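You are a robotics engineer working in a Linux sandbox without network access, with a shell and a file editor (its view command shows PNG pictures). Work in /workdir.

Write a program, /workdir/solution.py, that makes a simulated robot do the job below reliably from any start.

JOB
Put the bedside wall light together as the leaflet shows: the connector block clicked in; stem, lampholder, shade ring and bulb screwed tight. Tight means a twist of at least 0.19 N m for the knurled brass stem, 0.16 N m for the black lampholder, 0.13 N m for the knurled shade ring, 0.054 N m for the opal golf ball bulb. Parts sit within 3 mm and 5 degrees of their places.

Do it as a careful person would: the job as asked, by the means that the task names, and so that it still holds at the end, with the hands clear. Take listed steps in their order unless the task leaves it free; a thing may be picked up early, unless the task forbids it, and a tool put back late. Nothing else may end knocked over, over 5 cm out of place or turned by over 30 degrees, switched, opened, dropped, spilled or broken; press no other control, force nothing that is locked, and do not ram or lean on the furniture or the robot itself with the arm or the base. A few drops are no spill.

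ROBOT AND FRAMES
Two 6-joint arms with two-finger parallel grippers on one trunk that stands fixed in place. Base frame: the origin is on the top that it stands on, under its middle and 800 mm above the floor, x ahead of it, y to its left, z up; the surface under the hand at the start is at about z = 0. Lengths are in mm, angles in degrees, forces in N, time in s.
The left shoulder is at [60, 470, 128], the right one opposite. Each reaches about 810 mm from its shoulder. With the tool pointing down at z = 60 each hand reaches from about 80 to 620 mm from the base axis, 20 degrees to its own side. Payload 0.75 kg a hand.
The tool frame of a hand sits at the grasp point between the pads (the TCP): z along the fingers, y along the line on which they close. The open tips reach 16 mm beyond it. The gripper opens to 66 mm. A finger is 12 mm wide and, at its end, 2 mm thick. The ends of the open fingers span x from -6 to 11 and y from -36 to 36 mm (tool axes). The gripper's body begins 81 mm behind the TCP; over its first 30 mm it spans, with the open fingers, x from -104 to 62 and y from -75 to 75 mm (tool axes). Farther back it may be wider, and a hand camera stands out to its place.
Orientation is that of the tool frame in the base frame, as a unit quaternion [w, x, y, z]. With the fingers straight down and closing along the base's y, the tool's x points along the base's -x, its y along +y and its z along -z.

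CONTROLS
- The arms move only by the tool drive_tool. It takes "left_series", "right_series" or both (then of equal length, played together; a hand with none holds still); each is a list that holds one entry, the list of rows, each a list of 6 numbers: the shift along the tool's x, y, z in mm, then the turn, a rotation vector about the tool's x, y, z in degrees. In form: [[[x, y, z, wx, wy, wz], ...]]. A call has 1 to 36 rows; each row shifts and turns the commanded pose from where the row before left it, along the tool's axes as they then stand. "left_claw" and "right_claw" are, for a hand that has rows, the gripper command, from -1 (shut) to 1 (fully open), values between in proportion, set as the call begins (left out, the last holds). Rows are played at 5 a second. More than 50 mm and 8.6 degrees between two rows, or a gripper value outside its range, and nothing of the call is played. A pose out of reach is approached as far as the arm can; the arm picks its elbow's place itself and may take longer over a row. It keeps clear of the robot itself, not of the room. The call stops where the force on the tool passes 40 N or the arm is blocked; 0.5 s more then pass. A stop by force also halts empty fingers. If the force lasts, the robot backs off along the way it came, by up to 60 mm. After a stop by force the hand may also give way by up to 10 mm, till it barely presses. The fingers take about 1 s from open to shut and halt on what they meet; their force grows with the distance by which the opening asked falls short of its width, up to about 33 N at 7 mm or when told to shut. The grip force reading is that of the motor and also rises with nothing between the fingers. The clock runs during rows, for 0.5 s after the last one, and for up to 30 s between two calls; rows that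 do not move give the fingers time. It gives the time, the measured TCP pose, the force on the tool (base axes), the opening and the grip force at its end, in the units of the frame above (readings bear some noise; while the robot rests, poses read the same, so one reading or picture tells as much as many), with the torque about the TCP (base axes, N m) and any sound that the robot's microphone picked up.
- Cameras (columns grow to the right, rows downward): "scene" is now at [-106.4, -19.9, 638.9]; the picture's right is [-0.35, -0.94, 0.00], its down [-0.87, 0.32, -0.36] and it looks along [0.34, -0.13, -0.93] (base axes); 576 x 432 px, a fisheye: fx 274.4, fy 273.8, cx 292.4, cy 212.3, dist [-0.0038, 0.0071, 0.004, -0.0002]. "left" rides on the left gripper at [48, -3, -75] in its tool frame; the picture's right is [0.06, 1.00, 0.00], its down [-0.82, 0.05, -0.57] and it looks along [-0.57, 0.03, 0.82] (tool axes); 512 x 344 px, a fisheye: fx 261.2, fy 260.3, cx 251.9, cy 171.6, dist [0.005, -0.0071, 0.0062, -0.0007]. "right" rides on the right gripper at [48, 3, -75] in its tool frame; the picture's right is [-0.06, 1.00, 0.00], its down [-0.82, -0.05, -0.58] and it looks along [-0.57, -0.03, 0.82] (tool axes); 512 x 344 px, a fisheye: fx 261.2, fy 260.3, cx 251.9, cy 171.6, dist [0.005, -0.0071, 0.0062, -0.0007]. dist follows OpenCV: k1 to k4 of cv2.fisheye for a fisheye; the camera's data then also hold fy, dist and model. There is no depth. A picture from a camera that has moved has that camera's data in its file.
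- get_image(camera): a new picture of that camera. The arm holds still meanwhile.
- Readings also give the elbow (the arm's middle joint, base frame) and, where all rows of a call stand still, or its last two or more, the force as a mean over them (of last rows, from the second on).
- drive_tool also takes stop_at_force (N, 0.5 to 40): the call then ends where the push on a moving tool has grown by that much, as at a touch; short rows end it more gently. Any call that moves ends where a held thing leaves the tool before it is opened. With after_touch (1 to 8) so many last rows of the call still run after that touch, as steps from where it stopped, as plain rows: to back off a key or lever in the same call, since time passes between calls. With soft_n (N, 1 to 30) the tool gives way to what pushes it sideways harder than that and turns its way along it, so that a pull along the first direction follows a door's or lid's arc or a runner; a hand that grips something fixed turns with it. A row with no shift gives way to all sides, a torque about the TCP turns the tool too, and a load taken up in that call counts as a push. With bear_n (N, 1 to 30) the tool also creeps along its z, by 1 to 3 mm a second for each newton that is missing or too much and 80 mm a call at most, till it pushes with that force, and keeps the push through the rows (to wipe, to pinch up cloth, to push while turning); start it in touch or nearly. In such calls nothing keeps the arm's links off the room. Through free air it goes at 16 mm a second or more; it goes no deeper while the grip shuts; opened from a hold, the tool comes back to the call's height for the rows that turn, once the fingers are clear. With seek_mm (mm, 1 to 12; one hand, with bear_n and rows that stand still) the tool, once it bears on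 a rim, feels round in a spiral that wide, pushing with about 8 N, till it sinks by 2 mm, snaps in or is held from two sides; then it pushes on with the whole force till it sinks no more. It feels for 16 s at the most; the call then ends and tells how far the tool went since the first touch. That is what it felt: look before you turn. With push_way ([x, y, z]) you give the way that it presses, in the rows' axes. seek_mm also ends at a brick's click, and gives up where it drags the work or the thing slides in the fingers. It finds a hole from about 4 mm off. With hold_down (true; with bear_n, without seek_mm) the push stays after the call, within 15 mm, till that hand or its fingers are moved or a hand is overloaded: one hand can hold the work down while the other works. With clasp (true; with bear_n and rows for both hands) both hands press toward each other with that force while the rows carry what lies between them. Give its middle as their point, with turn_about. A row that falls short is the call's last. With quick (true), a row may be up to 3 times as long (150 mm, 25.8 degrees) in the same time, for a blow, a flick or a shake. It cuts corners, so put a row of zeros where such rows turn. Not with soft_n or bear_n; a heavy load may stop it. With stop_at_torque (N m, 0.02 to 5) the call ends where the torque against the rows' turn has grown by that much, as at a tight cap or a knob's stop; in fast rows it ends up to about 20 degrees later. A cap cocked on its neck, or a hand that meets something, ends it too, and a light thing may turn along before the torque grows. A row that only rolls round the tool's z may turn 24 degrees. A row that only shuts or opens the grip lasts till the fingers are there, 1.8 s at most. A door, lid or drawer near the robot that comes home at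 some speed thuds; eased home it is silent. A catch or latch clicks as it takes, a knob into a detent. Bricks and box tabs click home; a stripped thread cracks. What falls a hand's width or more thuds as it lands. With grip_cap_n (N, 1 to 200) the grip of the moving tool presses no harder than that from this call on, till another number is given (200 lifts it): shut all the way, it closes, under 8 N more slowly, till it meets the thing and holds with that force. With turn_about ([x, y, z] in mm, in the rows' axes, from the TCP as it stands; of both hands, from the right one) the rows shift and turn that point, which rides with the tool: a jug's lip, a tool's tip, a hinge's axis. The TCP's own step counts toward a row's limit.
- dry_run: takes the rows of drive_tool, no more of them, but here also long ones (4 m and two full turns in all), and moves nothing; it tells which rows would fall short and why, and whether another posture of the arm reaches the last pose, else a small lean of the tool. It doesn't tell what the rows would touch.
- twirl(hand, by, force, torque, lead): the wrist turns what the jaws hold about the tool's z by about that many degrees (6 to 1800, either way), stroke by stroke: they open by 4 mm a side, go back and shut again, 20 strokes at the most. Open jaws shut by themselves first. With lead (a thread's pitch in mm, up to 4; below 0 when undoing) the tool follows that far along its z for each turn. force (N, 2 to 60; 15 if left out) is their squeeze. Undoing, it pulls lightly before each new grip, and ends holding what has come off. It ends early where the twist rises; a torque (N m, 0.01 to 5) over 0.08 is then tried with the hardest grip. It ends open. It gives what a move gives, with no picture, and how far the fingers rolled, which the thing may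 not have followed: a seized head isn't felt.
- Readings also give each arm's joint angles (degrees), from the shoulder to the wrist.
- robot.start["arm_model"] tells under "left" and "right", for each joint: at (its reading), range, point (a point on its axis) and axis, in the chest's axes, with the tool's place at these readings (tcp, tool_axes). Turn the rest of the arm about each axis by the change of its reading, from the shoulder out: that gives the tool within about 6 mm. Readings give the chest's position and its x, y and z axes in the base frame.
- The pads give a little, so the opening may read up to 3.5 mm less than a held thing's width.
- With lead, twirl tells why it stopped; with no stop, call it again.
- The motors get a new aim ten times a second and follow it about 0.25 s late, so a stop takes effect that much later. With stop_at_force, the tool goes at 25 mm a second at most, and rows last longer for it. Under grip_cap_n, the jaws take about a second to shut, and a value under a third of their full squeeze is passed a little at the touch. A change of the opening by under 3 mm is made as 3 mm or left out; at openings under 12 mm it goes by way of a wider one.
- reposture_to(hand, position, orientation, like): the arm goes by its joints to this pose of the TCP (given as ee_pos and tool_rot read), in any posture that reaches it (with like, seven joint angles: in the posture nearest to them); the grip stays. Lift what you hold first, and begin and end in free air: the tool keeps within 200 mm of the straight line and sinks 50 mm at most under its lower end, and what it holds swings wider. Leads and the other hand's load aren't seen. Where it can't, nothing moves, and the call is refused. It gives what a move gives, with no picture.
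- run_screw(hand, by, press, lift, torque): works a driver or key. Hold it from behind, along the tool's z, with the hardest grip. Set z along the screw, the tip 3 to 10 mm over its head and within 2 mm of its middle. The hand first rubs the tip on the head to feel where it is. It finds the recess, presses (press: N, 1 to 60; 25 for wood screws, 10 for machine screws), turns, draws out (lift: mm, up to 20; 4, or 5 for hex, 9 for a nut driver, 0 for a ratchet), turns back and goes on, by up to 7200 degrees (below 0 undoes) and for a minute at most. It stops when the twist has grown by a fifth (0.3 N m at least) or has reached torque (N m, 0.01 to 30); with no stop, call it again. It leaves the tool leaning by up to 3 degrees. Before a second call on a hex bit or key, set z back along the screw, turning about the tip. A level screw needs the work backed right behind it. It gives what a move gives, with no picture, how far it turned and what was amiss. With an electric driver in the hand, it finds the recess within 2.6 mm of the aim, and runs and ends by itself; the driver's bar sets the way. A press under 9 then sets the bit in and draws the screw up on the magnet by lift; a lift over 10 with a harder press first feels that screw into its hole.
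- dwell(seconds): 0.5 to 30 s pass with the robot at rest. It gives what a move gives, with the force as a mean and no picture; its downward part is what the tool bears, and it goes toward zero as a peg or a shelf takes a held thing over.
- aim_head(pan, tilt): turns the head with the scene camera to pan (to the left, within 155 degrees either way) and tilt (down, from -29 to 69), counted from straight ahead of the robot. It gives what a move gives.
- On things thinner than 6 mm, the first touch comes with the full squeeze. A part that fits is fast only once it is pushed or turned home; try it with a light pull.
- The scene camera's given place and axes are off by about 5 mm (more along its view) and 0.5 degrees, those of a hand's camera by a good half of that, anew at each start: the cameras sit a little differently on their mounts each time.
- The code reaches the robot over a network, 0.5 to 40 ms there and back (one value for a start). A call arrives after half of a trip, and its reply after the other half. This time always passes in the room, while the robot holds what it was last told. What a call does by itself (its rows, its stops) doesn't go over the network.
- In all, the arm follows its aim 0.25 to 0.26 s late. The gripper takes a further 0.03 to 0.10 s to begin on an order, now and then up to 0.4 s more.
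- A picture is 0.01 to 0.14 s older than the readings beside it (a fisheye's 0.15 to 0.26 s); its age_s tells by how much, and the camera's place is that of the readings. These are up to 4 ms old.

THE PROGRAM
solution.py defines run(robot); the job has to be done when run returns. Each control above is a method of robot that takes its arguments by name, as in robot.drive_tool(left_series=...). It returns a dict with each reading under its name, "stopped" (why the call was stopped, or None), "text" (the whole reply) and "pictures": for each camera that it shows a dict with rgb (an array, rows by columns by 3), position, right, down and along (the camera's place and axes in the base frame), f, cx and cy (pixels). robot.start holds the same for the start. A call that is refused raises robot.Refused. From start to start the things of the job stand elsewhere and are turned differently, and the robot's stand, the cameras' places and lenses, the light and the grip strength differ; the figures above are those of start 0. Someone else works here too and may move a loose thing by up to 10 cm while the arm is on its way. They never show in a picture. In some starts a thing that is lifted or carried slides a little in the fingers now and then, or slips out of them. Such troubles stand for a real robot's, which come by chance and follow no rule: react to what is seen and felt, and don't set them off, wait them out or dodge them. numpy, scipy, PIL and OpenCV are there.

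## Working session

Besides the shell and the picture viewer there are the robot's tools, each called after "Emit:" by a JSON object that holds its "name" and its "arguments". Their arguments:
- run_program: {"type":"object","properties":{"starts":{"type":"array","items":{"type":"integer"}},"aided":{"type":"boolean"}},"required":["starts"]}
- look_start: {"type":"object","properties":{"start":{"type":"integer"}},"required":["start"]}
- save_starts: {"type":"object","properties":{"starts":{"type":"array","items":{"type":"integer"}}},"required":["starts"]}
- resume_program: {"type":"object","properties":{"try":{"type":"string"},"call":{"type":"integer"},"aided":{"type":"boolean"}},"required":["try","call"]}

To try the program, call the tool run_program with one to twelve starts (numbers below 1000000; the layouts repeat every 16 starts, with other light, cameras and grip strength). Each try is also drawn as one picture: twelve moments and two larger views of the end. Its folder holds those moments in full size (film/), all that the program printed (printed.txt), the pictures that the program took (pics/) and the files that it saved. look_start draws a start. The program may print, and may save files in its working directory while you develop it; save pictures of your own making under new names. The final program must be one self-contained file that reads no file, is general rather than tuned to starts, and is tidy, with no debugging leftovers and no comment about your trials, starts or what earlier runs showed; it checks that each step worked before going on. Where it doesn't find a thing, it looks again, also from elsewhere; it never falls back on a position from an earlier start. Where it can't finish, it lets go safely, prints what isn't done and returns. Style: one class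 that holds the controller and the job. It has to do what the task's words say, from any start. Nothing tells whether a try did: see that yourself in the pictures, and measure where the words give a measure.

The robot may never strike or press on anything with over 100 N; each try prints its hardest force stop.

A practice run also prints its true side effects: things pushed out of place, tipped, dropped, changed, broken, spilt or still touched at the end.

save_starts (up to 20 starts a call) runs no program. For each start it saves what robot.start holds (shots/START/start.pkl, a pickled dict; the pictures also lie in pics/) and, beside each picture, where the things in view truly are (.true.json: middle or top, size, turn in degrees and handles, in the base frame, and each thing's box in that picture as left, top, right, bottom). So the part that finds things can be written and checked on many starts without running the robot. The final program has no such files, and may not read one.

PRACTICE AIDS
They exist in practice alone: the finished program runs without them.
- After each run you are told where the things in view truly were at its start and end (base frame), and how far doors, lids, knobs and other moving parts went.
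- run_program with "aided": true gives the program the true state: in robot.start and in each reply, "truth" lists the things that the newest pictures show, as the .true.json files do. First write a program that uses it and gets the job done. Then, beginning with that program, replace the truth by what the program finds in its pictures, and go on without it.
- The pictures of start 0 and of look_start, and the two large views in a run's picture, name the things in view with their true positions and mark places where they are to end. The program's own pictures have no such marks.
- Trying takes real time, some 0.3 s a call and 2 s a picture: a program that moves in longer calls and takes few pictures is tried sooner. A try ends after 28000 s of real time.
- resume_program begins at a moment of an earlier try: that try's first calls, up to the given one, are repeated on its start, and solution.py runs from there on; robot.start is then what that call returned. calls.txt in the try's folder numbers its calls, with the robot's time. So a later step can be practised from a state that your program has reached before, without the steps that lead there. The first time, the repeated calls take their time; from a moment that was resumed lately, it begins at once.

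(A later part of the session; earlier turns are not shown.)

```bash
cd /workdir && cat src/c_arm.py && cat src/n_look.py
```

```text
# -------------------------------------------------------------------- arms

JOINTS = [0, 1, 3, 4, 5, 6]

# What the readings of an arm leave out: its joints' offsets, its camera's place on the
# hand, its base's place at the bench, and the flex of its shoulder and elbow.
FAULTS = np.array([.5, .5, .8, 2.5, 2.5, 4., 3., 3., 3., .3, .3, .3, 8., 8., 3., .4, .4, 1., .5, .7])

# The joints' stiffness in N m per degree.
STIFFNESS = np.array([.7, 3.6, 3.6, .18, .55, .2])


def read_pose(reading, hand):
    w, x, y, z = reading[hand + '_tool_rot']
    return pose(reading[hand + '_ee_pos'], Rotation.from_quat([x, y, z, w]).as_matrix())


def make_arm(start, hand):
    """The measures of an arm: a waist, a shoulder, an elbow and a wrist of three joints."""
    model = start['arm_model'][hand]
    at, points = np.array(model['at'])[JOINTS], np.array(model['point'])[JOINTS]
    upper = points[2] - points[1]
    sense = np.sign(model['axis'][0][2])
    outward = rot((0, 0, sense * at[0]))[:, 0]
    tool = read_pose(start, hand)
    arm = Record(hand=hand, side=np.sign(points[1, 1]), sense=sense, limits=np.array(model['range'])[JOINTS],
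                 shoulder=points[1] + start['chest position'], upper=np.linalg.norm(upper),
                 crank=np.degrees(np.arctan2(upper @ outward, upper[2])) - at[1],
                 fore=np.linalg.norm(points[4] - points[2]), length=np.linalg.norm(model['tcp'] - points[4]),
                 mount=inv(tool) @ develop(start['pictures'][hand]).given, base=np.eye(4),
                 faults=0 * FAULTS, doubt=np.diag(FAULTS ** 2), prior=(0 * FAULTS, np.diag(FAULTS ** -2)),
                 command=np.array(start[hand + '_joint angles'])[JOINTS], sightings=[], sighted=False,
                 parked=False, held=None, grip=None, width=0.)
    arm.home = backward(arm, pose((0, 280 * arm.side, 235), rot((0, 0, -107 * arm.side)) @ DOWN))
    return arm


def forward(arm, q):
    """The tool's pose at these joint angles, and the places of the elbow and the wrist."""
    waist = rot((0, 0, arm.sense * q[0]))
    elbow = arm.shoulder + arm.upper * waist @ rot((0, q[1] + arm.crank, 0))[:, 2]
    fore = waist @ rot((0, q[1] + q[2], 0))
    wrist = elbow + arm.fore * fore[:, 2]
    R = fore @ rot((0, 0, arm.sense * q[3])) @ rot((0, q[4], 0)) @ rot((0, 0, arm.sense * q[5]))
    return pose(wrist + arm.length * R[:, 2], R), elbow, wrist


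def backward(arm, T):
    """The joint angles for a pose of the tool, elbow up; the arm stretches toward what it can't reach."""
    wrist = T[:3, 3] - arm.length * T[:3, 2] - arm.shoulder
    span = np.linalg.norm(wrist)
    bend = np.arccos(np.clip((span ** 2 - arm.upper ** 2 - arm.fore ** 2) / (2 * arm.upper * arm.fore), -1, 1))
    lean = np.arctan2(np.hypot(wrist[0], wrist[1]), wrist[2])
    lean -= np.arctan2(arm.fore * np.sin(bend), arm.upper + arm.fore * np.cos(bend))
    R = (rot((0, 0, heading(wrist))) @ rot((0, np.degrees(lean + bend), 0))).T @ T[:3, :3]
    return np.array([arm.sense * heading(wrist), np.degrees(lean) - arm.crank, np.degrees(bend) + arm.crank,
                     arm.sense * heading(R[:, 2]), np.degrees(np.arccos(np.clip(R[2, 2], -1, 1))),
                     arm.sense * heading((-R[2, 0], R[2, 1]))])


def slack(arm, q):
    """By how many degrees a posture keeps off the joints' limits and the arm's singular postures."""
    return min(np.min(q - arm.limits[:, 0]), np.min(arm.limits[:, 1] - q), q[2] - 24, q[4] - 14, 150 - q[2])


def joint_slopes(arm, q):
    T = inv(forward(arm, q)[0])
    return np.array([untwist(T @ forward(arm, q + d)[0]) for d in .01 * np.eye(6)]).T * 100


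def read_joints(arm, reading):
    """The joint angles, from both of the rounded readings that tell them."""
    q = np.array(reading[arm.hand + '_joint angles'])[JOINTS]
    weights = np.array([8, 8, 8, 15, 15, 15])
    A = np.vstack([joint_slopes(arm, q) * weights[:, None], 20 * np.eye(6)])
    miss = untwist(inv(forward(arm, q)[0]) @ read_pose(reading, arm.hand))
    return q + np.linalg.lstsq(A, np.r_[miss * weights, np.zeros(6)], rcond=None)[0]


def burden(arm, q):
    """The weight's torque on the shoulder and on the elbow, each about 1 with the arm well out."""
    upper, fore = np.sin(np.radians([q[1] + arm.crank, q[1] + q[2]]))
    return .75 * upper + .48 * fore, fore


def joint_faults(arm, q, faults):
    return faults[:6] + np.r_[0, faults[18:] * (np.array(burden(arm, q)) - .9), 0, 0, 0]


def true_base(arm, faults):
    return twist(faults[12:18]) @ arm.base


def true_tool(arm, q, faults=None):
    """Where the tool truly is, in the bench's frame, when the motors read q."""
    faults = arm.faults if faults is None else faults
    return true_base(arm, faults) @ forward(arm, q + joint_faults(arm, q, faults))[0]


def true_mount(arm, faults=None):
    return arm.mount @ twist((arm.faults if faults is None else faults)[6:12])


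def motor_angles(arm, T):
    """What the motors read when the tool truly is at T in the bench's frame."""
    q = backward(arm, inv(true_base(arm, arm.faults)) @ T)
    return q - joint_faults(arm, q, arm.faults)


def camera_slopes(arm, q):
    """The hand camera's pose, and how it changes with each of the arm's faults."""
    poses = [true_tool(arm, q, f) @ true_mount(arm, f)
             for f in arm.faults + np.vstack([0 * FAULTS, .01 * np.eye(len(FAULTS))])]
    change = inv(poses[0]) @ np.array(poses[1:])
    return poses[0], 100 * np.vstack([change[:, :3, 3].T, np.degrees(change[:, [2, 0, 1], [1, 2, 0]]).T])


def calibrate(arm):
    """Fits the arm's faults to what its pictures have shown of the lamp."""
    for _ in range(2):
        normal, pull = arm.prior[1], arm.prior[1] @ arm.prior[0]
        for sighting in arm.sightings:
            camera, slopes = camera_slopes(arm, sighting.q)
            normal = normal + slopes.T @ sighting.weight @ slopes
            pull = pull + slopes.T @ sighting.weight @ (untwist(inv(camera) @ sighting.camera) + slopes @ arm.faults)
        arm.doubt = np.linalg.inv(normal)
        arm.faults = arm.doubt @ pull


def unsureness(arm, q, doubt):
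    """By how much the lamp may lie off where the hand's camera expects it."""
    camera, slopes = camera_slopes(arm, q)
    lever = np.hstack([np.eye(3), np.radians(np.cross(np.eye(3), apply(inv(camera), PLATE_TOP * UP))).T]) @ slopes
    return np.sqrt(np.linalg.eigvalsh(lever @ doubt @ lever.T)[-1])


def shove(by):
    """The doubt about an arm's faults that comes of the lamp being pushed by some millimetres."""
    play = np.zeros(len(FAULTS))
    play[[12, 13, 17]] = by, by, .4 * by
    return np.diag(play ** 2)


def loosen(arm, by):
    """Allows for the lamp having been pushed since the arm last saw it."""
    arm.doubt = arm.doubt + shove(by)
    arm.prior, arm.sightings, arm.sighted = (arm.faults, np.linalg.inv(arm.doubt)), [], False


def blurred(weight, scatter):
    """The weight of a measurement that has this scatter besides."""
    return np.linalg.solve(np.eye(6) + weight * np.square(scatter), weight)


def lag(arm, q, ways):
    """By how much each joint trails its command when it has last turned these ways."""
    shoulder, elbow = burden(arm, q)
    sag = np.array([0, 1.2 * shoulder, .25 * elbow, 0, 0, 0])
    friction = np.array([.18, .45 + .6 * abs(shoulder), .35, .15, .15, .2])
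    return sag - friction * ways


def play_of(arm, q, command):
    """How hard each joint is pulled against its friction, from -1 to 1."""
    rest = lag(arm, q, 0)
    return np.clip((q - command - rest) / (lag(arm, q, 1) - rest), -1, 1)


def paced(arm, path, speed, ease=True):
    """Joint angles for each row along a path; at speed 1 a row is 30 mm or 5.4 degrees long."""
    fine = [path[0]]
    for a, b in zip(path, path[1:]):
        fine += list(np.linspace(a, b, int(np.abs(b - a).max() / 2) + 2)[1:])
    tools = [forward(arm, q)[0] for q in fine]
    steps = np.array([untwist(inv(a) @ b) for a, b in zip(tools, tools[1:])])
    lengths = np.max([np.linalg.norm(steps[:, :3], axis=1) / 30, np.linalg.norm(steps[:, 3:], axis=1) / 5.4,
                      np.abs(np.diff(fine, axis=0)).max(1) / 7], axis=0)
    run = np.r_[0, np.cumsum(lengths / speed + 1e-9)]
    rows = np.ones(int(run[-1]) + 1)
    if ease and run[-1] > .3:
        rows = np.r_[.4, np.ones(int(run[-1])), .5, .2]
    at = np.cumsum(rows) / rows.sum() * run[-1]
    return list(np.array([np.interp(at, run, column) for column in np.transpose(fine)]).T)


def line(arm, a, b):
    """Joint angles along the straight way between two true poses of the tool."""
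    change = untwist(inv(a) @ b)
    count = int(max(np.linalg.norm(change[:3]) / 12, np.linalg.norm(change[3:]) / 5)) + 1
    return [motor_angles(arm, a @ twist(change * (i + 1) / count)) for i in range(count)]

    # -------------------------------------------------------------- seeing

    def aim_head(self, pan, tilt):
        self.note(self.robot.aim_head(pan=pan, tilt=tilt))
        self.note(self.robot.dwell(seconds=.5))

    def overview(self):
        """A picture from the head, with the arms out of its way."""
        for arm in self.arms:
            self.park(arm)
        picture = develop(self.robot.get_image(camera='scene')['pictures']['scene'])
        picture.pose = self.arms[0].base @ picture.given
        for arm in self.arms:
            hide_balls(picture, arm_balls(arm, arm.q, hand_balls(66)))
        if self.scenery:
            view = inv(picture.pose)
            others = [(solids, view @ T) for solids, T in self.bodies()]
            fit = fit_edges([(picture, BENCH[:3], lambda x: view @ twist(x), others)], (6, 6, 6, .5, .5, 1), (4, 3, 2, 2))
            picture.pose = inv(twist(fit.x)) @ picture.pose
        return picture

    def snap(self, arm):
        """A picture from a hand, with the place that it was taken from."""
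        picture = develop(self.robot.get_image(camera=arm.hand)['pictures'][arm.hand])
        picture.arm, picture.q = arm, backward(arm, picture.given @ inv(arm.mount))
        hide_fingers(picture, true_mount(arm), arm.opening)
        if arm.held:
            arm.held.pose = true_tool(arm, picture.q) @ arm.grip
        sight_lamp(arm, picture, self.landmarks, self.bodies() + [(FIXTURES, np.eye(4))])
        return picture

    def viewpoint(self, arm, point, distance, yaws=range(-180, 180, 30), tilts=(0, 15, 30, 45), unlike=(),
                  across=False, slope=None):
        """The handiest free posture in which the hand's camera sees the point past the fingers, or None.

        unlike holds the places of earlier views that this one is to differ from; across asks
        for a low view across the pattress, in which the lamp stands out against the mat; slope
        is the wanted angle between the view and the vertical.
        """
        toward = heading(apply(arm.base, arm.shoulder) - point)
        hand, bodies, choices = hand_balls(66), self.obstacles(arm), []
        bodies += [self.bulk(other) for other in self.arms if other.held]
        for yaw, tilt, lean in product(yaws, tilts, toward + np.array((0, -30, 30) if across else (0,))):
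            T = turn(z=lean) @ turn(y=tilt) @ turn(z=yaw - lean) @ pose(R=DOWN)
            T[:3, 3] = point - apply(T @ arm.mount, distance * unit((0, -.35, 1)))
            q, eye = motor_angles(arm, T), apply(T, arm.mount[:3, 3])
            if slack(arm, q) > 3:
                alike = sum(max(0, 45 - angle_between(eye - point, place - point)) for place in unlike)
                awkward = tilt / 12 + abs(q[5] - arm.q[5]) / 70 + abs(q[3]) / 40
                sideways = min(.8, abs(eye[0] - point[0]) / (eye[2] - point[2])) if across else 0
                steep = 0 if slope is None else abs(angle_between(eye - point, UP) - slope)
                choices.append((awkward + alike / 4 + steep / 3 - 10 * sideways, len(choices), q, eye))
        screens = [body for body in bodies if gap(np.r_[point, 0][None], [body]) > 18 and hasattr(body[0][0], 'edges')]
        for _, _, q, eye in sorted(choices):
            if self.clearance(arm, [q], bodies, hand) > 15 \
                    and in_sight(point[None] - eye, [(solids, shift(*-eye) @ T) for solids, T in screens])[0]:
                return q
        return None

    def look_at(self, point, distance, arm=None, first=None, **options):
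        """A picture of a point from the given arm, or else from the first or the nearest one that can take it."""
        nearest = sorted(self.arms, key=lambda a: (a is not first, np.linalg.norm(apply(a.base, a.shoulder) - point)
                                                   + 120 * a.parked))
        for scale, arm in product((1, 1.25, 1.6), [arm] if arm else nearest):
            q = self.viewpoint(arm, np.array(point, float), scale * distance, **options)
            if q is not None:
                self.travel(arm, q)
                return self.snap(arm)
        return None

    def find_bench(self):
        """Draws the arms in, and finds the pattress on its board with the head's camera."""
        for arm in self.arms:
            demand(self.follow(arm, [np.r_[arm.q[0], arm.home[1:5], arm.q[5]]], 1.3, opening=66), 'an arm is blocked')
        for pan, tilt in ((0, 60), (-25, 55), (25, 55), (0, 45)):
            self.aim_head(pan, tilt)
            bench = find_pattress(self.overview())
            if bench is not None:
                break
        demand(bench is not None, 'the pattress is nowhere to be seen')
        for arm in self.arms:
            arm.base = inv(bench)
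        self.scenery = KEEP_OUT + [(BENCH + FIXTURES, np.eye(4))]

    def learn_arms(self):
        """Looks at the pattress from several sides, which tells how each arm differs from its readings."""
        clips = {-1: [0], 1: [0]}
        for arm in self.arms[::-1]:
            views = [(0, (15, 30, 45)), (-70, (0, 10, 20, 35)), (70, (30, 40)), (140, (10, 25, 40)), (30, (45, 35)),
                     (90, (0, 10, 20, 35)), (-30, (40, 50)), (-110, (20, 35)), (110, (45, 55)), (50, (15, 25))]
            for yaw, tilts in views:
                picture = self.look_at((0, 0, PLATE_TOP), 190, arm, yaws=[-arm.side * yaw], tilts=tilts)
                for side in clips if picture and len(arm.sightings) > 1 else ():
                    clips[side] += clip_contrast(picture, side)
                if len(arm.sightings) >= 6:
                    break
            demand(len(arm.sightings) >= 4, f'the {arm.hand} hand can not make out the pattress')
        self.block.seat[1, 3] *= max(clips, key=lambda side: np.mean(clips[side]))
        self.landmarks = BENCH[1:]

    def track_lamp(self, arm):
        """Makes sure that the arm has seen the lamp since it was last touched."""
        for count, yaws in enumerate((range(-180, 180, 30), (60, 90, 120), (-60, -90, -120), (-30, 0, 30))):
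            if not arm.sighted and self.shade.fitted and count % 2 == 0:
                self.look_at((0, 0, 140), 140, arm, yaws=yaws, slope=25)
            if not arm.sighted:
                self.look_at((0, 55 * arm.side, 32), 170, arm, yaws=yaws, tilts=(15, 30, 45, 60))
            if arm.sighted:
                return
            loosen(arm, 2.5)
        raise RuntimeError('the pattress can not be made out')

    def touched(self):
        for arm in self.arms:
            if arm.sightings:
                loosen(arm, 1.5)

    def ground(self, x, y):
        """The height of what a thing at x, y would lie on."""
        if self.cover.fitted and abs(x) < 28 and abs(y) < 60:
            return COVER_TOP
        return PLATE_TOP if abs(x) < 42 and abs(y) < 77 else MAT_TOP * on_board(x, y)

    def search(self, picture, part, near=None, settled=None):
        """Where a picture seems to show a part; settled are the parts whose poses are to be trusted."""
        settled = [p for p in (self.parts if settled is None else settled) if p is not part and p.pose is not None]
        known = [NIPPLE.skin(1.5)] + [apply(p.pose, p.skin) for p in settled if p.colour is part.colour]
        others = [(p.solids, p.pose) for p in settled] + [([PATTRESS], np.eye(4))]
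        return [fit for fit in search(picture, part, np.vstack(known), others, self.ground, near)
                if gap(move_balls(fit.pose, part.balls), TOOLS) > -8]

    def survey(self):
        """Looks where the loose parts lie; one that doesn't show keeps the place where it was last seen."""
        picture, settled = self.overview(), [part for part in self.parts if part.fitted]
        for large in (True, False):
            loose = [part for part in self.parts if not part.fitted and (part.radius > 50) == large]
            finds = [(fit, part) for part in loose for fit in self.search(picture, part, settled=settled)]
            for part in loose:
                part.leads = []
            for fit, part in sorted(finds, key=lambda find: -find[0].score):
                middle = apply(fit.pose, part.middle)
                if fit.score > .35 and all(np.linalg.norm(middle - apply(p.pose, p.middle)) > 22 for p in settled):
                    part.leads.append(middle)
                    if len(part.leads) == 1 and fit.score > .56:
                        part.pose = fit.pose
                        settled.append(part)

    def screens(self, part):
        return self.bodies(part) + [([PATTRESS], np.eye(4))]

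    def fit_part(self, part, pictures, T, spread, reaches=(5, 3, 2, 2)):
        return fit_part(part, pictures, T, spread, self.screens(part), reaches)

    def locate(self, part, near):
        """Looks for a part near a point from two sides, and measures its pose; tells whether it is there."""
        distance, pictures = 125 + part.radius, []
        for _ in range(4):
            picture = self.look_at(near, distance, unlike=[picture.pose[:3, 3] for picture in pictures],
                                   first=part.taker)
            finds = self.search(picture, part, near) if picture else []
            guesses = [fit.pose for fit in finds[:2] if fit.score > .45]
            if part.pose is not None and picture and np.linalg.norm(apply(part.pose, part.middle) - near) < 20:
                guesses += [fit.pose for fit in [self.fit_part(part, [picture], part.pose, LOOSELY)] if fit.share > .5]
            if not guesses:
                return False
            pictures, near = pictures[-1:] + [picture], apply(guesses[0], part.middle)
            fit = max((self.fit_part(part, pictures, T, LOOSELY) for T in guesses), key=lambda f: f.merit)
            fit = self.steadied(part, pictures, reaimed(part, pictures, fit, self.screens(part), 180))
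            if fit.share > .55 and fit.support > 12 * len(pictures):
                part.pose, near = squared(part, fit.pose), apply(fit.pose, part.middle)
                if len(pictures) == 2:
                    self.measure_neighbours(part, pictures)
                    return True
        return False

    def steadied(self, part, pictures, fit):
        """The fit, or that of the part stood level on a face, where that is about as good."""
        up, middle = fit.pose[2, :3], apply(fit.pose, part.middle)
        face = max([sign * axis for sign in (1, -1) for axis in np.eye(3)[2 * part.round:]], key=up.dot)
        T = nudged(fit.pose, middle, np.r_[0, 0, 0, rot_vector(swing(fit.pose[:3, :3] @ face, UP))])
        drop = apply(T, part.skin)[:, 2].min() - self.ground(*middle[:2])
        if angle_between(up, face) > 15 or abs(drop) > 4:
            return fit
        level = self.fit_part(part, pictures, shift(z=-drop) @ T, (3, 3, .4, .01, .01, 5), (3, 2, 2))
        return level if level.share > fit.share - .05 else fit

    def measure_neighbours(self, part, pictures):
        for other in self.parts:
            if other is not part and not other.fitted and other.pose is not None \
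                    and np.linalg.norm(other.pose[:3, 3] - part.pose[:3, 3]) < part.radius + other.radius + 50:
                fit = self.fit_part(other, pictures, other.pose, (4, 4, 2, 3, 3, 8), (6, 4, 3, 2))
                if fit.share > .55 and fit.support > 25:
                    other.pose = fit.pose

    def find(self, part):
        """Finds a part: where it was left, else where the head sees it, else by going over the bench."""
        if part.leads is None and self.locate(part, apply(part.pose, part.middle)):
            return
        self.survey()
        places = part.leads[:3] + ([] if part.pose is None else [apply(part.pose, part.middle)])
        for i, near in enumerate(places):
            if all(np.linalg.norm(near - earlier) > 40 for earlier in places[:i]) and self.locate(part, near):
                return
        part.pose = None
        if self.inspect(part):
            return
        for y, x in product((-470, -320, -160, 0, 160, 310), (70, -90)):
            picture = self.look_at((x, y, 20), 250)
            for fit in self.search(picture, part)[:2] if picture else ():
                if fit.score > .5 and self.locate(part, apply(fit.pose, part.middle)):
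                    return
        raise RuntimeError('it is nowhere to be seen')

    def look_on(self, arm):
        """A picture of what one hand holds from the other hand, which stays where it is if it is out already."""
        part, other = arm.held, self.other(arm)
        picture = self.snap(other) if not other.parked else \
            self.look_at(part.pose[:3, 3], 125 + part.radius, other, tilts=(20, 35, 50, 65), slope=part.watched)
        demand(picture, 'the other hand can not watch it')
        hide_fingers(picture, inv(self.tool(arm)) @ picture.pose, arm.opening, 4)
        return picture

    def measure_held(self, arm, watched=False):
        """Finds how the held part sits in the fingers; the shade, which they show edge-on, only when watched."""
        part, fit = arm.held, None
        part.pose = self.tool(arm) @ arm.grip
        pictures = ([] if part is self.shade else [self.snap(arm)]) + ([self.look_on(arm)] if watched else [])
        if pictures:
            view = inv(self.tool(arm))
            fit = fit_held(part, [altered(picture, pose=view @ picture.pose) for picture in pictures], arm.grip,
                           [(solids, view @ T) for solids, T in self.bodies(part)])
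            demand(fit.share > .25 or fit.count < 12, 'it has slid in the fingers')
            part.pose, arm.grip = inv(view) @ fit.pose, fit.pose
        return fit
```

```bash
cd /workdir && cat src/o_handle.py && cat src/p_job.py
```

```text
    # ------------------------------------------------------------ planning

    def best_spin(self, move, T, rise):
        """How awkward it is at best to have the hand on the part at T, and the part's pose spun to suit."""
        arm, part, choices, best = move.arm, move.part, [], (np.inf, None)
        for spin in part.spins:
            tool, path = T @ spin @ move.hold.tool, []
            steps = (tool, tool @ shift(z=-BACK), shift(z=rise) @ tool, tool @ shift(z=-BACK / 2))
            askew = abs(abs(tool[2, 1]) - move.hold.slant)
            for step in steps if tool[2, 2] < .1 and askew < .6 else ():
                q = motor_angles(arm, step)
                if slack(arm, q) < 1 or abs(q[3]) > 100 or abs(q[5]) > 165 or path and np.abs(q - path[0]).max() > 40:
                    break
                path.append(q)
            if len(path) == len(steps):
                cramped = max(0, 15 - min(slack(arm, q) for q in path))
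                cost = cramped / 4 + abs(path[0][3]) / 45 + abs(path[0][5]) / 120 + 6 * askew
                choices.append((cost, len(choices), path, T @ spin))
        hand, bodies = hand_balls(move.opening), self.obstacles(arm, part)
        tips = np.r_[np.linalg.norm(hand[:, :3], axis=1) < move.opening / 2 + 18, np.zeros(10, bool)]
        for cost, _, path, spun in sorted(choices):
            if cost < best[0]:
                balls = np.array([arm_balls(arm, q, hand) for q in path])
                near, far = gap(np.vstack(balls[:, tips]), bodies, 8), gap(np.vstack(balls[:, ~tips]), bodies, 20)
                if near > 1 and far > 3:
                    best = min(best, (cost + (8 - near) / 4 + (20 - far) / 6, spun), key=lambda b: b[0])
        return best

    def moves(self, part, holds, gape=GAPE):
        return [Record(arm=arm, part=part, hold=hold, opening=min(hold.width + gape, 66), cost=hold.cost, poses=[])
                for hold, arm in product(holds, self.arms)]

    def narrow(self, moves, T, rise=LIFT):
        """Those of the moves, best first, whose hold also serves with the part at T."""
        kept = []
        for move in moves:
            cost, spun = self.best_spin(move, T, rise)
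            if spun is not None:
                kept.append(altered(move, cost=move.cost + cost, poses=move.poses + [spun]))
        return sorted(kept, key=lambda move: move.cost)

    def free_places(self, part, rest):
        """Other poses on the board with room round them, the nearest to the lamp's near side first."""
        bodies, here = self.bodies(part) + [(BENCH[1:] + FIXTURES, np.eye(4))], apply(part.pose, part.middle)
        places = sorted(product((-105, -85, -50, 0, 50, 90), range(-300, 301, 25)),
                        key=lambda p: np.hypot(p[0] + 105, .6 * (p[1] - self.arms[0].base[1, 3])))
        for (x, y), yaw in product(places, (90, 0, 180, 270) if any(rest) else (90,)):
            T = resting(part, rest, yaw, x, y, MAT_TOP)
            balls = move_balls(T, part.balls)
            changed = abs(tilt_of(T) - tilt_of(part.pose)) > 45 or np.hypot(*(here[:2] - (x, y))) > 50
            if changed and on_board(*balls[:, :2].T, 12).all() and gap(balls, bodies) > 20:
                yield T

    def choose_transfer(self, part, fitters=()):
        """A move that puts a part down elsewhere, as nearly ready for one of the fitters as can be; or None."""
        def serves(move, rest):
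            return min(turn(*rest)[2] @ spin @ move.hold.tool[:, 2] for spin in part.spins) < -.3

        rests, holds = part.rests + part.odd, sorted(part.holds + part.spare, key=lambda hold: hold.cost)
        takers = [self.narrow(self.moves(part, holds, gape), part.pose) for gape in (GAPE, GAPE / 2)]
        for (rank, rest), moves in product(enumerate(rests), takers):
            righters = [move for move in self.moves(part, holds)
                        if serves(move, rest) and any(serves(move, better) for better in rests[:rank])]
            then, found = righters[:12] if rank and fitters else fitters, []
            moves = [move for move in moves if serves(move, rest)][:8]
            for T in islice(self.free_places(part, rest), 60 if moves else 0):
                later = self.narrow(then, T)
                found += [altered(move, cost=move.cost + sum(after.cost for after in later[:1]))
                          for move in (self.narrow(moves, T)[:1] if later or not then else ())]
                if len(found) >= 6:
                    break
            if found:
                move = min(found, key=lambda move: move.cost)
                return altered(move, start=move.poses[0], end=move.poses[1], final=False)
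        return None

    def make_room(self, part):
        """A move that takes the nearest loose part away from one that no hand can get at."""
        balls = move_balls(part.pose, part.balls)
        loose = [other for other in self.parts if other is not part and not other.fitted and other.pose is not None]
        rooms = [gap(balls, [(other.solids, other.pose)], 50) for other in loose]
        for room, other in sorted(zip(rooms, loose), key=lambda pair: pair[0]):
            move = room < 50 and self.locate(other, apply(other.pose, other.middle)) and self.choose_transfer(other)
            if move:
                return move
        raise RuntimeError('no hand can take it from where it lies')

    def choose_move(self, part):
        """The next move for a part: onto the lamp, or else one that leads up to that."""
        fitters = self.narrow(self.moves(part, part.holds), part.seat, part.above)
        demand(fitters, 'no hand can bring it to its seat')
        for move in self.narrow(fitters, part.pose)[:1]:
            return altered(move, start=move.poses[1], end=move.poses[0], final=True)
        return self.choose_transfer(part, fitters[:4]) or self.make_room(part)

    # ------------------------------------------------------------ handling

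    def holding(self, arm):
        return -4 < arm.opening - arm.width < 2 and arm.opening > .8

    def check_hold(self, arm, moved=True):
        if not self.holding(arm):
            arm.held = None
            raise RuntimeError('it slipped out of the fingers')
        demand(moved, 'the hand met something')

    def confirm(self, arm, part, start):
        """Checks from close by that the part still lies at start, and gives that pose more exactly."""
        fit = self.fit_part(part, [self.snap(arm)], start, (3, 3, .2, .7, .7, 4), (6, 4, 3, 2))
        moved, part.taker = np.linalg.norm(fit.x[:3]), arm
        demand((fit.share > .4 or fit.count < 15) and moved < 6 and abs(fit.x[5]) < 8, 'it has been moved')
        part.pose, part.taker = fit.pose, None
        return fit.pose, moved

    def approach(self, move):
        """Brings the hand to just before the part, as wide open as there is room for; gives the part's pose."""
        arm, part, hold, start = move.arm, move.part, move.hold, move.start
        before = hold.tool @ shift(z=-min(24, np.ptp(apply(inv(hold.tool), part.skin)[:, 2])))
        path = [motor_angles(arm, start @ T) for T in (hold.tool @ shift(z=-BACK), before)]
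        for opening in np.linspace(66, move.opening, 4):
            if self.clearance(arm, path, self.obstacles(arm, part), hand_balls(opening)) > 8:
                break
        if abs(opening - arm.opening) > 3:
            self.spread(arm, opening)
        self.travel(arm, path[0])
        start, _ = self.confirm(arm, part, start)
        for _ in range(4):
            self.settle(arm, start @ before, 1.2)
            start, moved = self.confirm(arm, part, start)
            if moved < 1.5:
                return start
        raise RuntimeError('it does not lie still')

    def pick(self, move):
        """Takes the part, lifts it, and measures how it sits in the fingers."""
        arm, part, hold, start = move.arm, move.part, move.hold, self.approach(move)
        tool = start @ hold.tool
        if move.opening < arm.opening - 3:
            self.spread(arm, move.opening)
        for goal, within in ((shift(z=.7) @ tool, 6), (tool, 3)):
            demand(self.slide(arm, goal, .15), 'the fingers met something')
            miss = apply(inv(tool), self.tool(arm)[:3, 3])
            demand(miss[2] > -within and np.linalg.norm(miss) < 8, 'the fingers met something')
        self.settle(arm, tool, .9, 4)
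        self.shut(arm, part.squeeze)
        arm.width = hold.width
        demand(self.holding(arm), 'the fingers missed it')
        arm.held, arm.grip = part, inv(self.tool(arm)) @ start
        arm.grip = shift(y=-apply(arm.grip, inv(start)[:3] @ np.r_[tool[:3, 3], 1])[1]) @ arm.grip
        rise = max(LIFT, part.seat[2, 3] + part.above - start[2, 3]) if self.on_lamp(part) else LIFT
        self.check_hold(arm, self.slide(arm, shift(z=rise) @ self.tool(arm), .25))
        self.measure_held(arm)

    def carry(self, arm, T):
        """Brings the held part near a pose, and measures it there."""
        goal = motor_angles(arm, T @ inv(arm.grip))
        demand(slack(arm, goal) > -2, 'it sits badly in the fingers')
        self.park(self.other(arm))
        self.check_hold(arm, self.follow(arm, self.route(arm, goal), .8))
        self.measure_held(arm)

    def hover(self, arm, T, within=.8):
        """Brings the held part's foot exactly to a pose."""
        self.settle(arm, T @ inv(arm.grip), within, 5, arm.grip[:3, 3])
        self.check_hold(arm)

    def lower(self, arm, T):
        """Lowers the held part toward a pose, and gives the pose that it gets to."""
        self.check_hold(arm, self.slide(arm, T @ inv(arm.grip), .1, free=False, still=2))
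        arm.held.pose = self.tool(arm) @ arm.grip
        return arm.held.pose

    def release(self, arm, gape=GAPE):
        """Stops pressing, and opens the fingers."""
        self.follow(arm, [arm.q], free=False)
        self.spread(arm, min(arm.width + gape, 66))
        arm.held = None

    def withdraw(self, arm):
        """Draws the empty hand back along its fingers, or else upward."""
        for goal in (self.tool(arm) @ shift(z=-BACK), shift(z=BACK) @ self.tool(arm)):
            if slack(arm, motor_angles(arm, goal)) > -4:
                self.slide(arm, goal)
                break
        self.spread(arm, 66)

    def put_down(self, arm, T):
        part = arm.held
        self.carry(arm, shift(z=LIFT) @ T)
        self.hover(arm, shift(z=6) @ T, 1.5)
        self.lower(arm, shift(z=-1.5) @ T)
        self.release(arm)
        self.withdraw(arm)
        part.pose, part.leads = pose(np.r_[part.pose[:2, 3], T[2, 3]], T[:3, :3]), None

    # ------------------------------------------------------------- fitting

    def on_lamp(self, part):
        """Whether the part is on its post or in its socket, at whatever height."""
        offset = part.pose[:3, 3] - part.seat[:3, 3]
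        return np.hypot(*offset[:2]) < 6 and -4 < offset[2] < part.entry + 2 and tilt_of(part.pose) < 25

    def peck(self, arm, part, end, offset):
        """Tries the held part at an offset from its axis; tells whether it went in."""
        mouth = shift(*offset, part.entry) @ end
        self.hover(arm, shift(z=2.5) @ mouth)
        for depth in (min(5, part.bite + 3), part.bite + 4.5):
            self.lower(arm, shift(z=-depth) @ mouth)
            if part.watched:
                self.measure_held(arm, True)
            sunk = mouth[2, 3] - part.pose[2, 3]
            if not 1 < sunk < part.bite:
                break
        self.touched()
        return sunk >= part.bite

    def insert(self, arm, part, end):
        """Lowers the held part over its post or into its socket; where it lands on the rim, tries round about."""
        self.carry(arm, shift(z=part.above) @ end)
        if part.watched:
            self.measure_held(arm, True)
        for count, offset in enumerate(PECKS):
            if count or part.watched or part is self.cover:
                self.check_hold(arm, self.slide(arm, shift(*offset, part.entry + 6) @ end @ inv(arm.grip), .2))
                self.measure_held(arm, part.watched)
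            if self.peck(arm, part, end, offset):
                self.park(self.other(arm))
                return end if part.watched else pose(np.r_[part.pose[:2, 3], end[2, 3]], end[:3, :3])
        raise RuntimeError('it does not go in')

    def press(self, arm):
        """Presses straight down from where the hand is, ever harder; tells whether something clicked."""
        for force in range(10, 45, 4):
            torques = force / 1000 * np.degrees(-self.tool(arm)[2, :3] @ joint_slopes(arm, arm.q)[:3])
            goal = arm.q + torques / STIFFNESS - lag(arm, arm.q, np.clip(torques, -1, 1))
            if not self.send(arm, paced(arm, [arm.command, goal], .2) + [goal]) or self.clicked():
                break
        return self.clicked()

    def clicked(self):
        return any('snap' in sound or 'click' in sound for sound in self.sounds)

    def click_in(self, part):
        """Presses the block, which lies between its clips, home with the shut fingertips."""
        moves = self.narrow(self.moves(part, part.holds[:1]), part.pose, 0)
        demand(moves, 'no hand can press it')
        arm, tool = moves[0].arm, moves[0].poses[0] @ shift(z=2 * part.middle[2]) @ pose(R=DOWN) @ shift(-4, 0, -16.5)
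        self.track_lamp(arm)
        self.travel(arm, motor_angles(arm, shift(z=BACK) @ tool))
        self.spread(arm, 0)
        self.settle(arm, shift(z=5) @ tool)
        self.slide(arm, shift(z=-1) @ tool, .1, free=False)
        part.secured = self.press(arm)
        self.withdraw(arm)
        self.touched()
        demand(part.secured, 'it does not click in')

    def wound_back(self, arm, tool):
        """The tool's pose, turned about the lamp's axis to where a clockwise stroke begins."""
        for _ in range(2):
            tool = turn(z=arm.sense * motor_angles(arm, tool)[5] + STROKE / 2) @ tool
        return tool

    def stroke(self, arm, part, push):
        """Turns the part clockwise in a light grip as far as the wrist goes; tells whether it met its seat."""
        thread, start = part.thread, arm.q[5]
        self.slide(arm, shift(z=-push - thread.pitch / 2) @ self.tool(arm), .2, still=0, free=False)
        pace = 7 if part.pose[2, 3] - part.seat[2, 3] < thread.pitch + 2 else 15
        free = self.roll(arm, min(STROKE / 2, arm.sense * arm.command[5] + 35 * pace), pace, stop_at_torque=thread.snug)
        part.pose = shift(z=max(part.seat[2, 3], part.pose[2, 3] - thread.pitch * abs(arm.q[5] - start) / 360))
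        self.touched()
        demand(self.holding(arm), 'the fingers slid off it')
        return not free

    def tighten(self, arm, part, twist):
        """Turns on slowly in a firm grip; tells whether the twist rose by that much."""
        self.shut(arm, part.squeeze)
        free = self.roll(arm, arm.sense * arm.command[5] + 28, .8, stop_at_torque=twist)
        demand(self.holding(arm), 'the fingers slid off it')
        return not free and 'torque' in self.reply['stopped']

    def regrip(self, arm, part):
        """Opens the hand, turns it back round a part that is on its thread, and takes that anew."""
        hold = part.thread.hold
        self.release(arm, 12)
        demand(self.roll(arm, -STROKE / 2, 23.5, still=3), 'the hand met something')
        fit = self.fit_part(part, [self.snap(arm)], part.pose, (.5, .5, 2.5, 1, 1, .1))
        if fit.share > .45:
            part.pose = shift(z=max(part.seat[2, 3], (part.pose[2, 3] + fit.pose[2, 3]) / 2))
        self.settle(arm, self.wound_back(arm, part.pose @ hold.tool), .8, 4)
        self.shut(arm, part.thread.squeeze)
        arm.width = hold.width
        demand(self.holding(arm), 'it is no longer on its thread')

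    def reach_thread(self, part):
        """Brings an open hand down round a part that stands on its thread; gives that arm."""
        hold = part.thread.hold
        moves = self.narrow(self.moves(part, [hold]), shift(z=part.pose[2, 3]), 0)
        demand(moves, 'no hand can turn it')
        arm = moves[0].arm
        self.track_lamp(arm)
        grasp = apply(part.pose, (0, 0, apply(hold.tool, (0, 0, 5))[2]))
        tool = self.wound_back(arm, shift(z=part.pose[2, 3]) @ hold.tool)
        self.travel(arm, motor_angles(arm, shift(*grasp[:2], BACK) @ tool))
        self.spread(arm, moves[0].opening)
        self.settle(arm, shift(*grasp[:2], 24) @ tool, 1.2)
        demand(self.slide(arm, shift(*grasp[:2]) @ tool, .15), 'the fingers met something')
        self.shut(arm, part.thread.squeeze)
        arm.width = hold.width
        demand(self.holding(arm), 'it is no longer on its thread')
        self.slide(arm, tool, .1, free=False)
        part.pose = shift(z=part.pose[2, 3])
        return arm

    def screw(self, arm, part):
        """Screws the part that the hand grips down stroke by stroke, till it is tight."""
        thread, arm.held, snug = part.thread, None, False
        twists = [1.15 * thread.tight + .04, 1.1 * thread.tight + .02]
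        if np.hypot(*self.tool(arm)[:2, 3]) > 1.8 or tilt_of(self.tool(arm)) < 177.5:
            self.regrip(arm, part)
        for count in range(int(part.entry / thread.pitch) + 8):
            if self.stroke(arm, part, .3 if count else 2):
                self.regrip(arm, part)
                part.secured = self.tighten(arm, part, twists[snug])
                snug = True
            if part.secured:
                break
            self.regrip(arm, part)
        self.release(arm, 12)
        self.withdraw(arm)
        demand(part.secured, 'it does not get tight')

    def install(self, move):
        """Fits the part that the hand holds."""
        arm, part, end = move.arm, move.part, move.end
        turning = part.thread is not None and move.hold is part.thread.hold
        if turning:
            end = self.wound_back(arm, end @ inv(arm.grip)) @ arm.grip
        self.sounds = []
        end = self.insert(arm, part, end)
        if not turning or part.pose[2, 3] > end[2, 3] + 10:
            self.lower(arm, shift(z=6.5 if turning else 4.5 if part.thread else -1.5) @ end)
        if turning:
            self.shut(arm, part.thread.squeeze)
            self.screw(arm, part)
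        else:
            part.secured = part is self.block and self.press(arm)
            self.release(arm)
            self.withdraw(arm)
        self.touched()

    def inspect(self, part):
        """Measures from two sides how a part sits on the lamp; tells whether it is there."""
        middle, pictures = apply(part.seat, part.middle), []
        for _ in range(4):
            picture = self.look_at(middle, 125 + part.radius, tilts=(20, 35, 50), across=True,
                                   unlike=[picture.pose[:3, 3] for picture in pictures])
            demand(picture, 'its seat can not be seen')
            if not picture.arm.sighted:
                self.track_lamp(picture.arm)
                picture.pose = true_tool(picture.arm, picture.q) @ true_mount(picture.arm)
            pictures.append(picture)
            if len(pictures) > 1:
                fit = max((self.fit_part(part, pictures[-2:], shift(z=z) @ part.seat, (2, 2, 3, 4, 4, 4))
                           for z in np.linspace(0, part.entry, 4)), key=lambda f: f.merit)
                if not .25 < fit.share < .5:
                    break
        fit = reaimed(part, pictures[-2:], fit, self.screens(part), 45)
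        if fit.share > .4:
            part.pose = fit.pose
        return fit.share > .4 and self.on_lamp(part)

    def seated(self, part, leeway):
        miss = apply(part.pose, part.middle) - apply(part.seat, part.middle)
        turned = rot_vector(part.seat[:3, :3].T @ part.pose[:3, :3])
        return np.linalg.norm(miss) < leeway and np.linalg.norm(turned[:2 if part.round else 3]) < 4.5

    def recover(self, move):
        """Gets the hands empty and clear after a setback; what is held goes back where it was taken."""
        for arm in self.arms:
            if arm.held:
                try:
                    self.check_hold(arm, self.slide(arm, shift(z=arm.held.above) @ self.tool(arm), .2))
                    self.put_down(arm, move.start)
                except (RuntimeError, self.robot.Refused):
                    arm.held = None
            if not arm.parked and (arm.opening < 64 or self.clearance(arm, [arm.q], self.bodies(), hand_balls(66)) < 12):
                arm.width = max(arm.opening, 10)
                self.release(arm)
                self.withdraw(arm)

    def whereabouts(self, part, handled):
        """Measures where a part is; the arms keep clear of its seat while one that was handled is missing."""
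        if part.pose is None or not self.on_lamp(part) or not self.inspect(part):
            part.secured = False
            self.phantoms = [(part.solids, shift(z=z) @ part.seat) for z in (0, part.entry) if handled]
            self.find(part)
        self.phantoms = []

    def fit(self, part):
        """Gets one part onto the lamp, trying anew after setbacks."""
        setbacks, retightened, move = 0, 0, None
        for _ in range(24):
            try:
                self.whereabouts(part, move is not None)
                loose = not part.secured and (part.thread or part is self.block)
                if self.seated(part, 2.7 + min(retightened, 2)) and not loose:
                    part.fitted, part.pose, self.landmarks = True, part.seat, part.landmarks
                    return
                retightened, part.secured = retightened + part.secured, False
                if part.thread and self.on_lamp(part):
                    demand(retightened < 4, 'it is tight, but not on its seat')
                    self.screw(self.reach_thread(part), part)
                    continue
                if part is self.block and self.seated(part, 2.7):
                    self.click_in(part)
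                    continue
                move = self.choose_move(part)
                for arm in (self.other(move.arm), move.arm)[not part.watched:] if move.final else ():
                    self.track_lamp(arm)
                self.pick(move)
                if move.final:
                    self.install(move)
                else:
                    self.put_down(move.arm, move.end)
            except (RuntimeError, self.robot.Refused) as trouble:
                setbacks += 1
                print(f'{part.name}: {trouble}')
                self.recover(move)
                if setbacks == 8:
                    break
        raise RuntimeError(f'the {part.name} could not be fitted')

    def work(self):
        try:
            self.find_bench()
            self.survey()
            self.learn_arms()
            for part in self.parts:
                self.fit(part)
                print(f'{part.name}: fitted')
        except (RuntimeError, self.robot.Refused) as trouble:
            print(f'Stopped: {trouble}.')
        for arm in self.arms:
            try:
                self.park(arm)
            except (RuntimeError, self.robot.Refused) as trouble:
                print(f'The {arm.hand} arm is not parked: {trouble}.')
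        undone = [part.name for part in self.parts if not part.fitted]
        print('Not done: ' + ', '.join(undone) + '.' if undone else 'The wall light is put together.')
```

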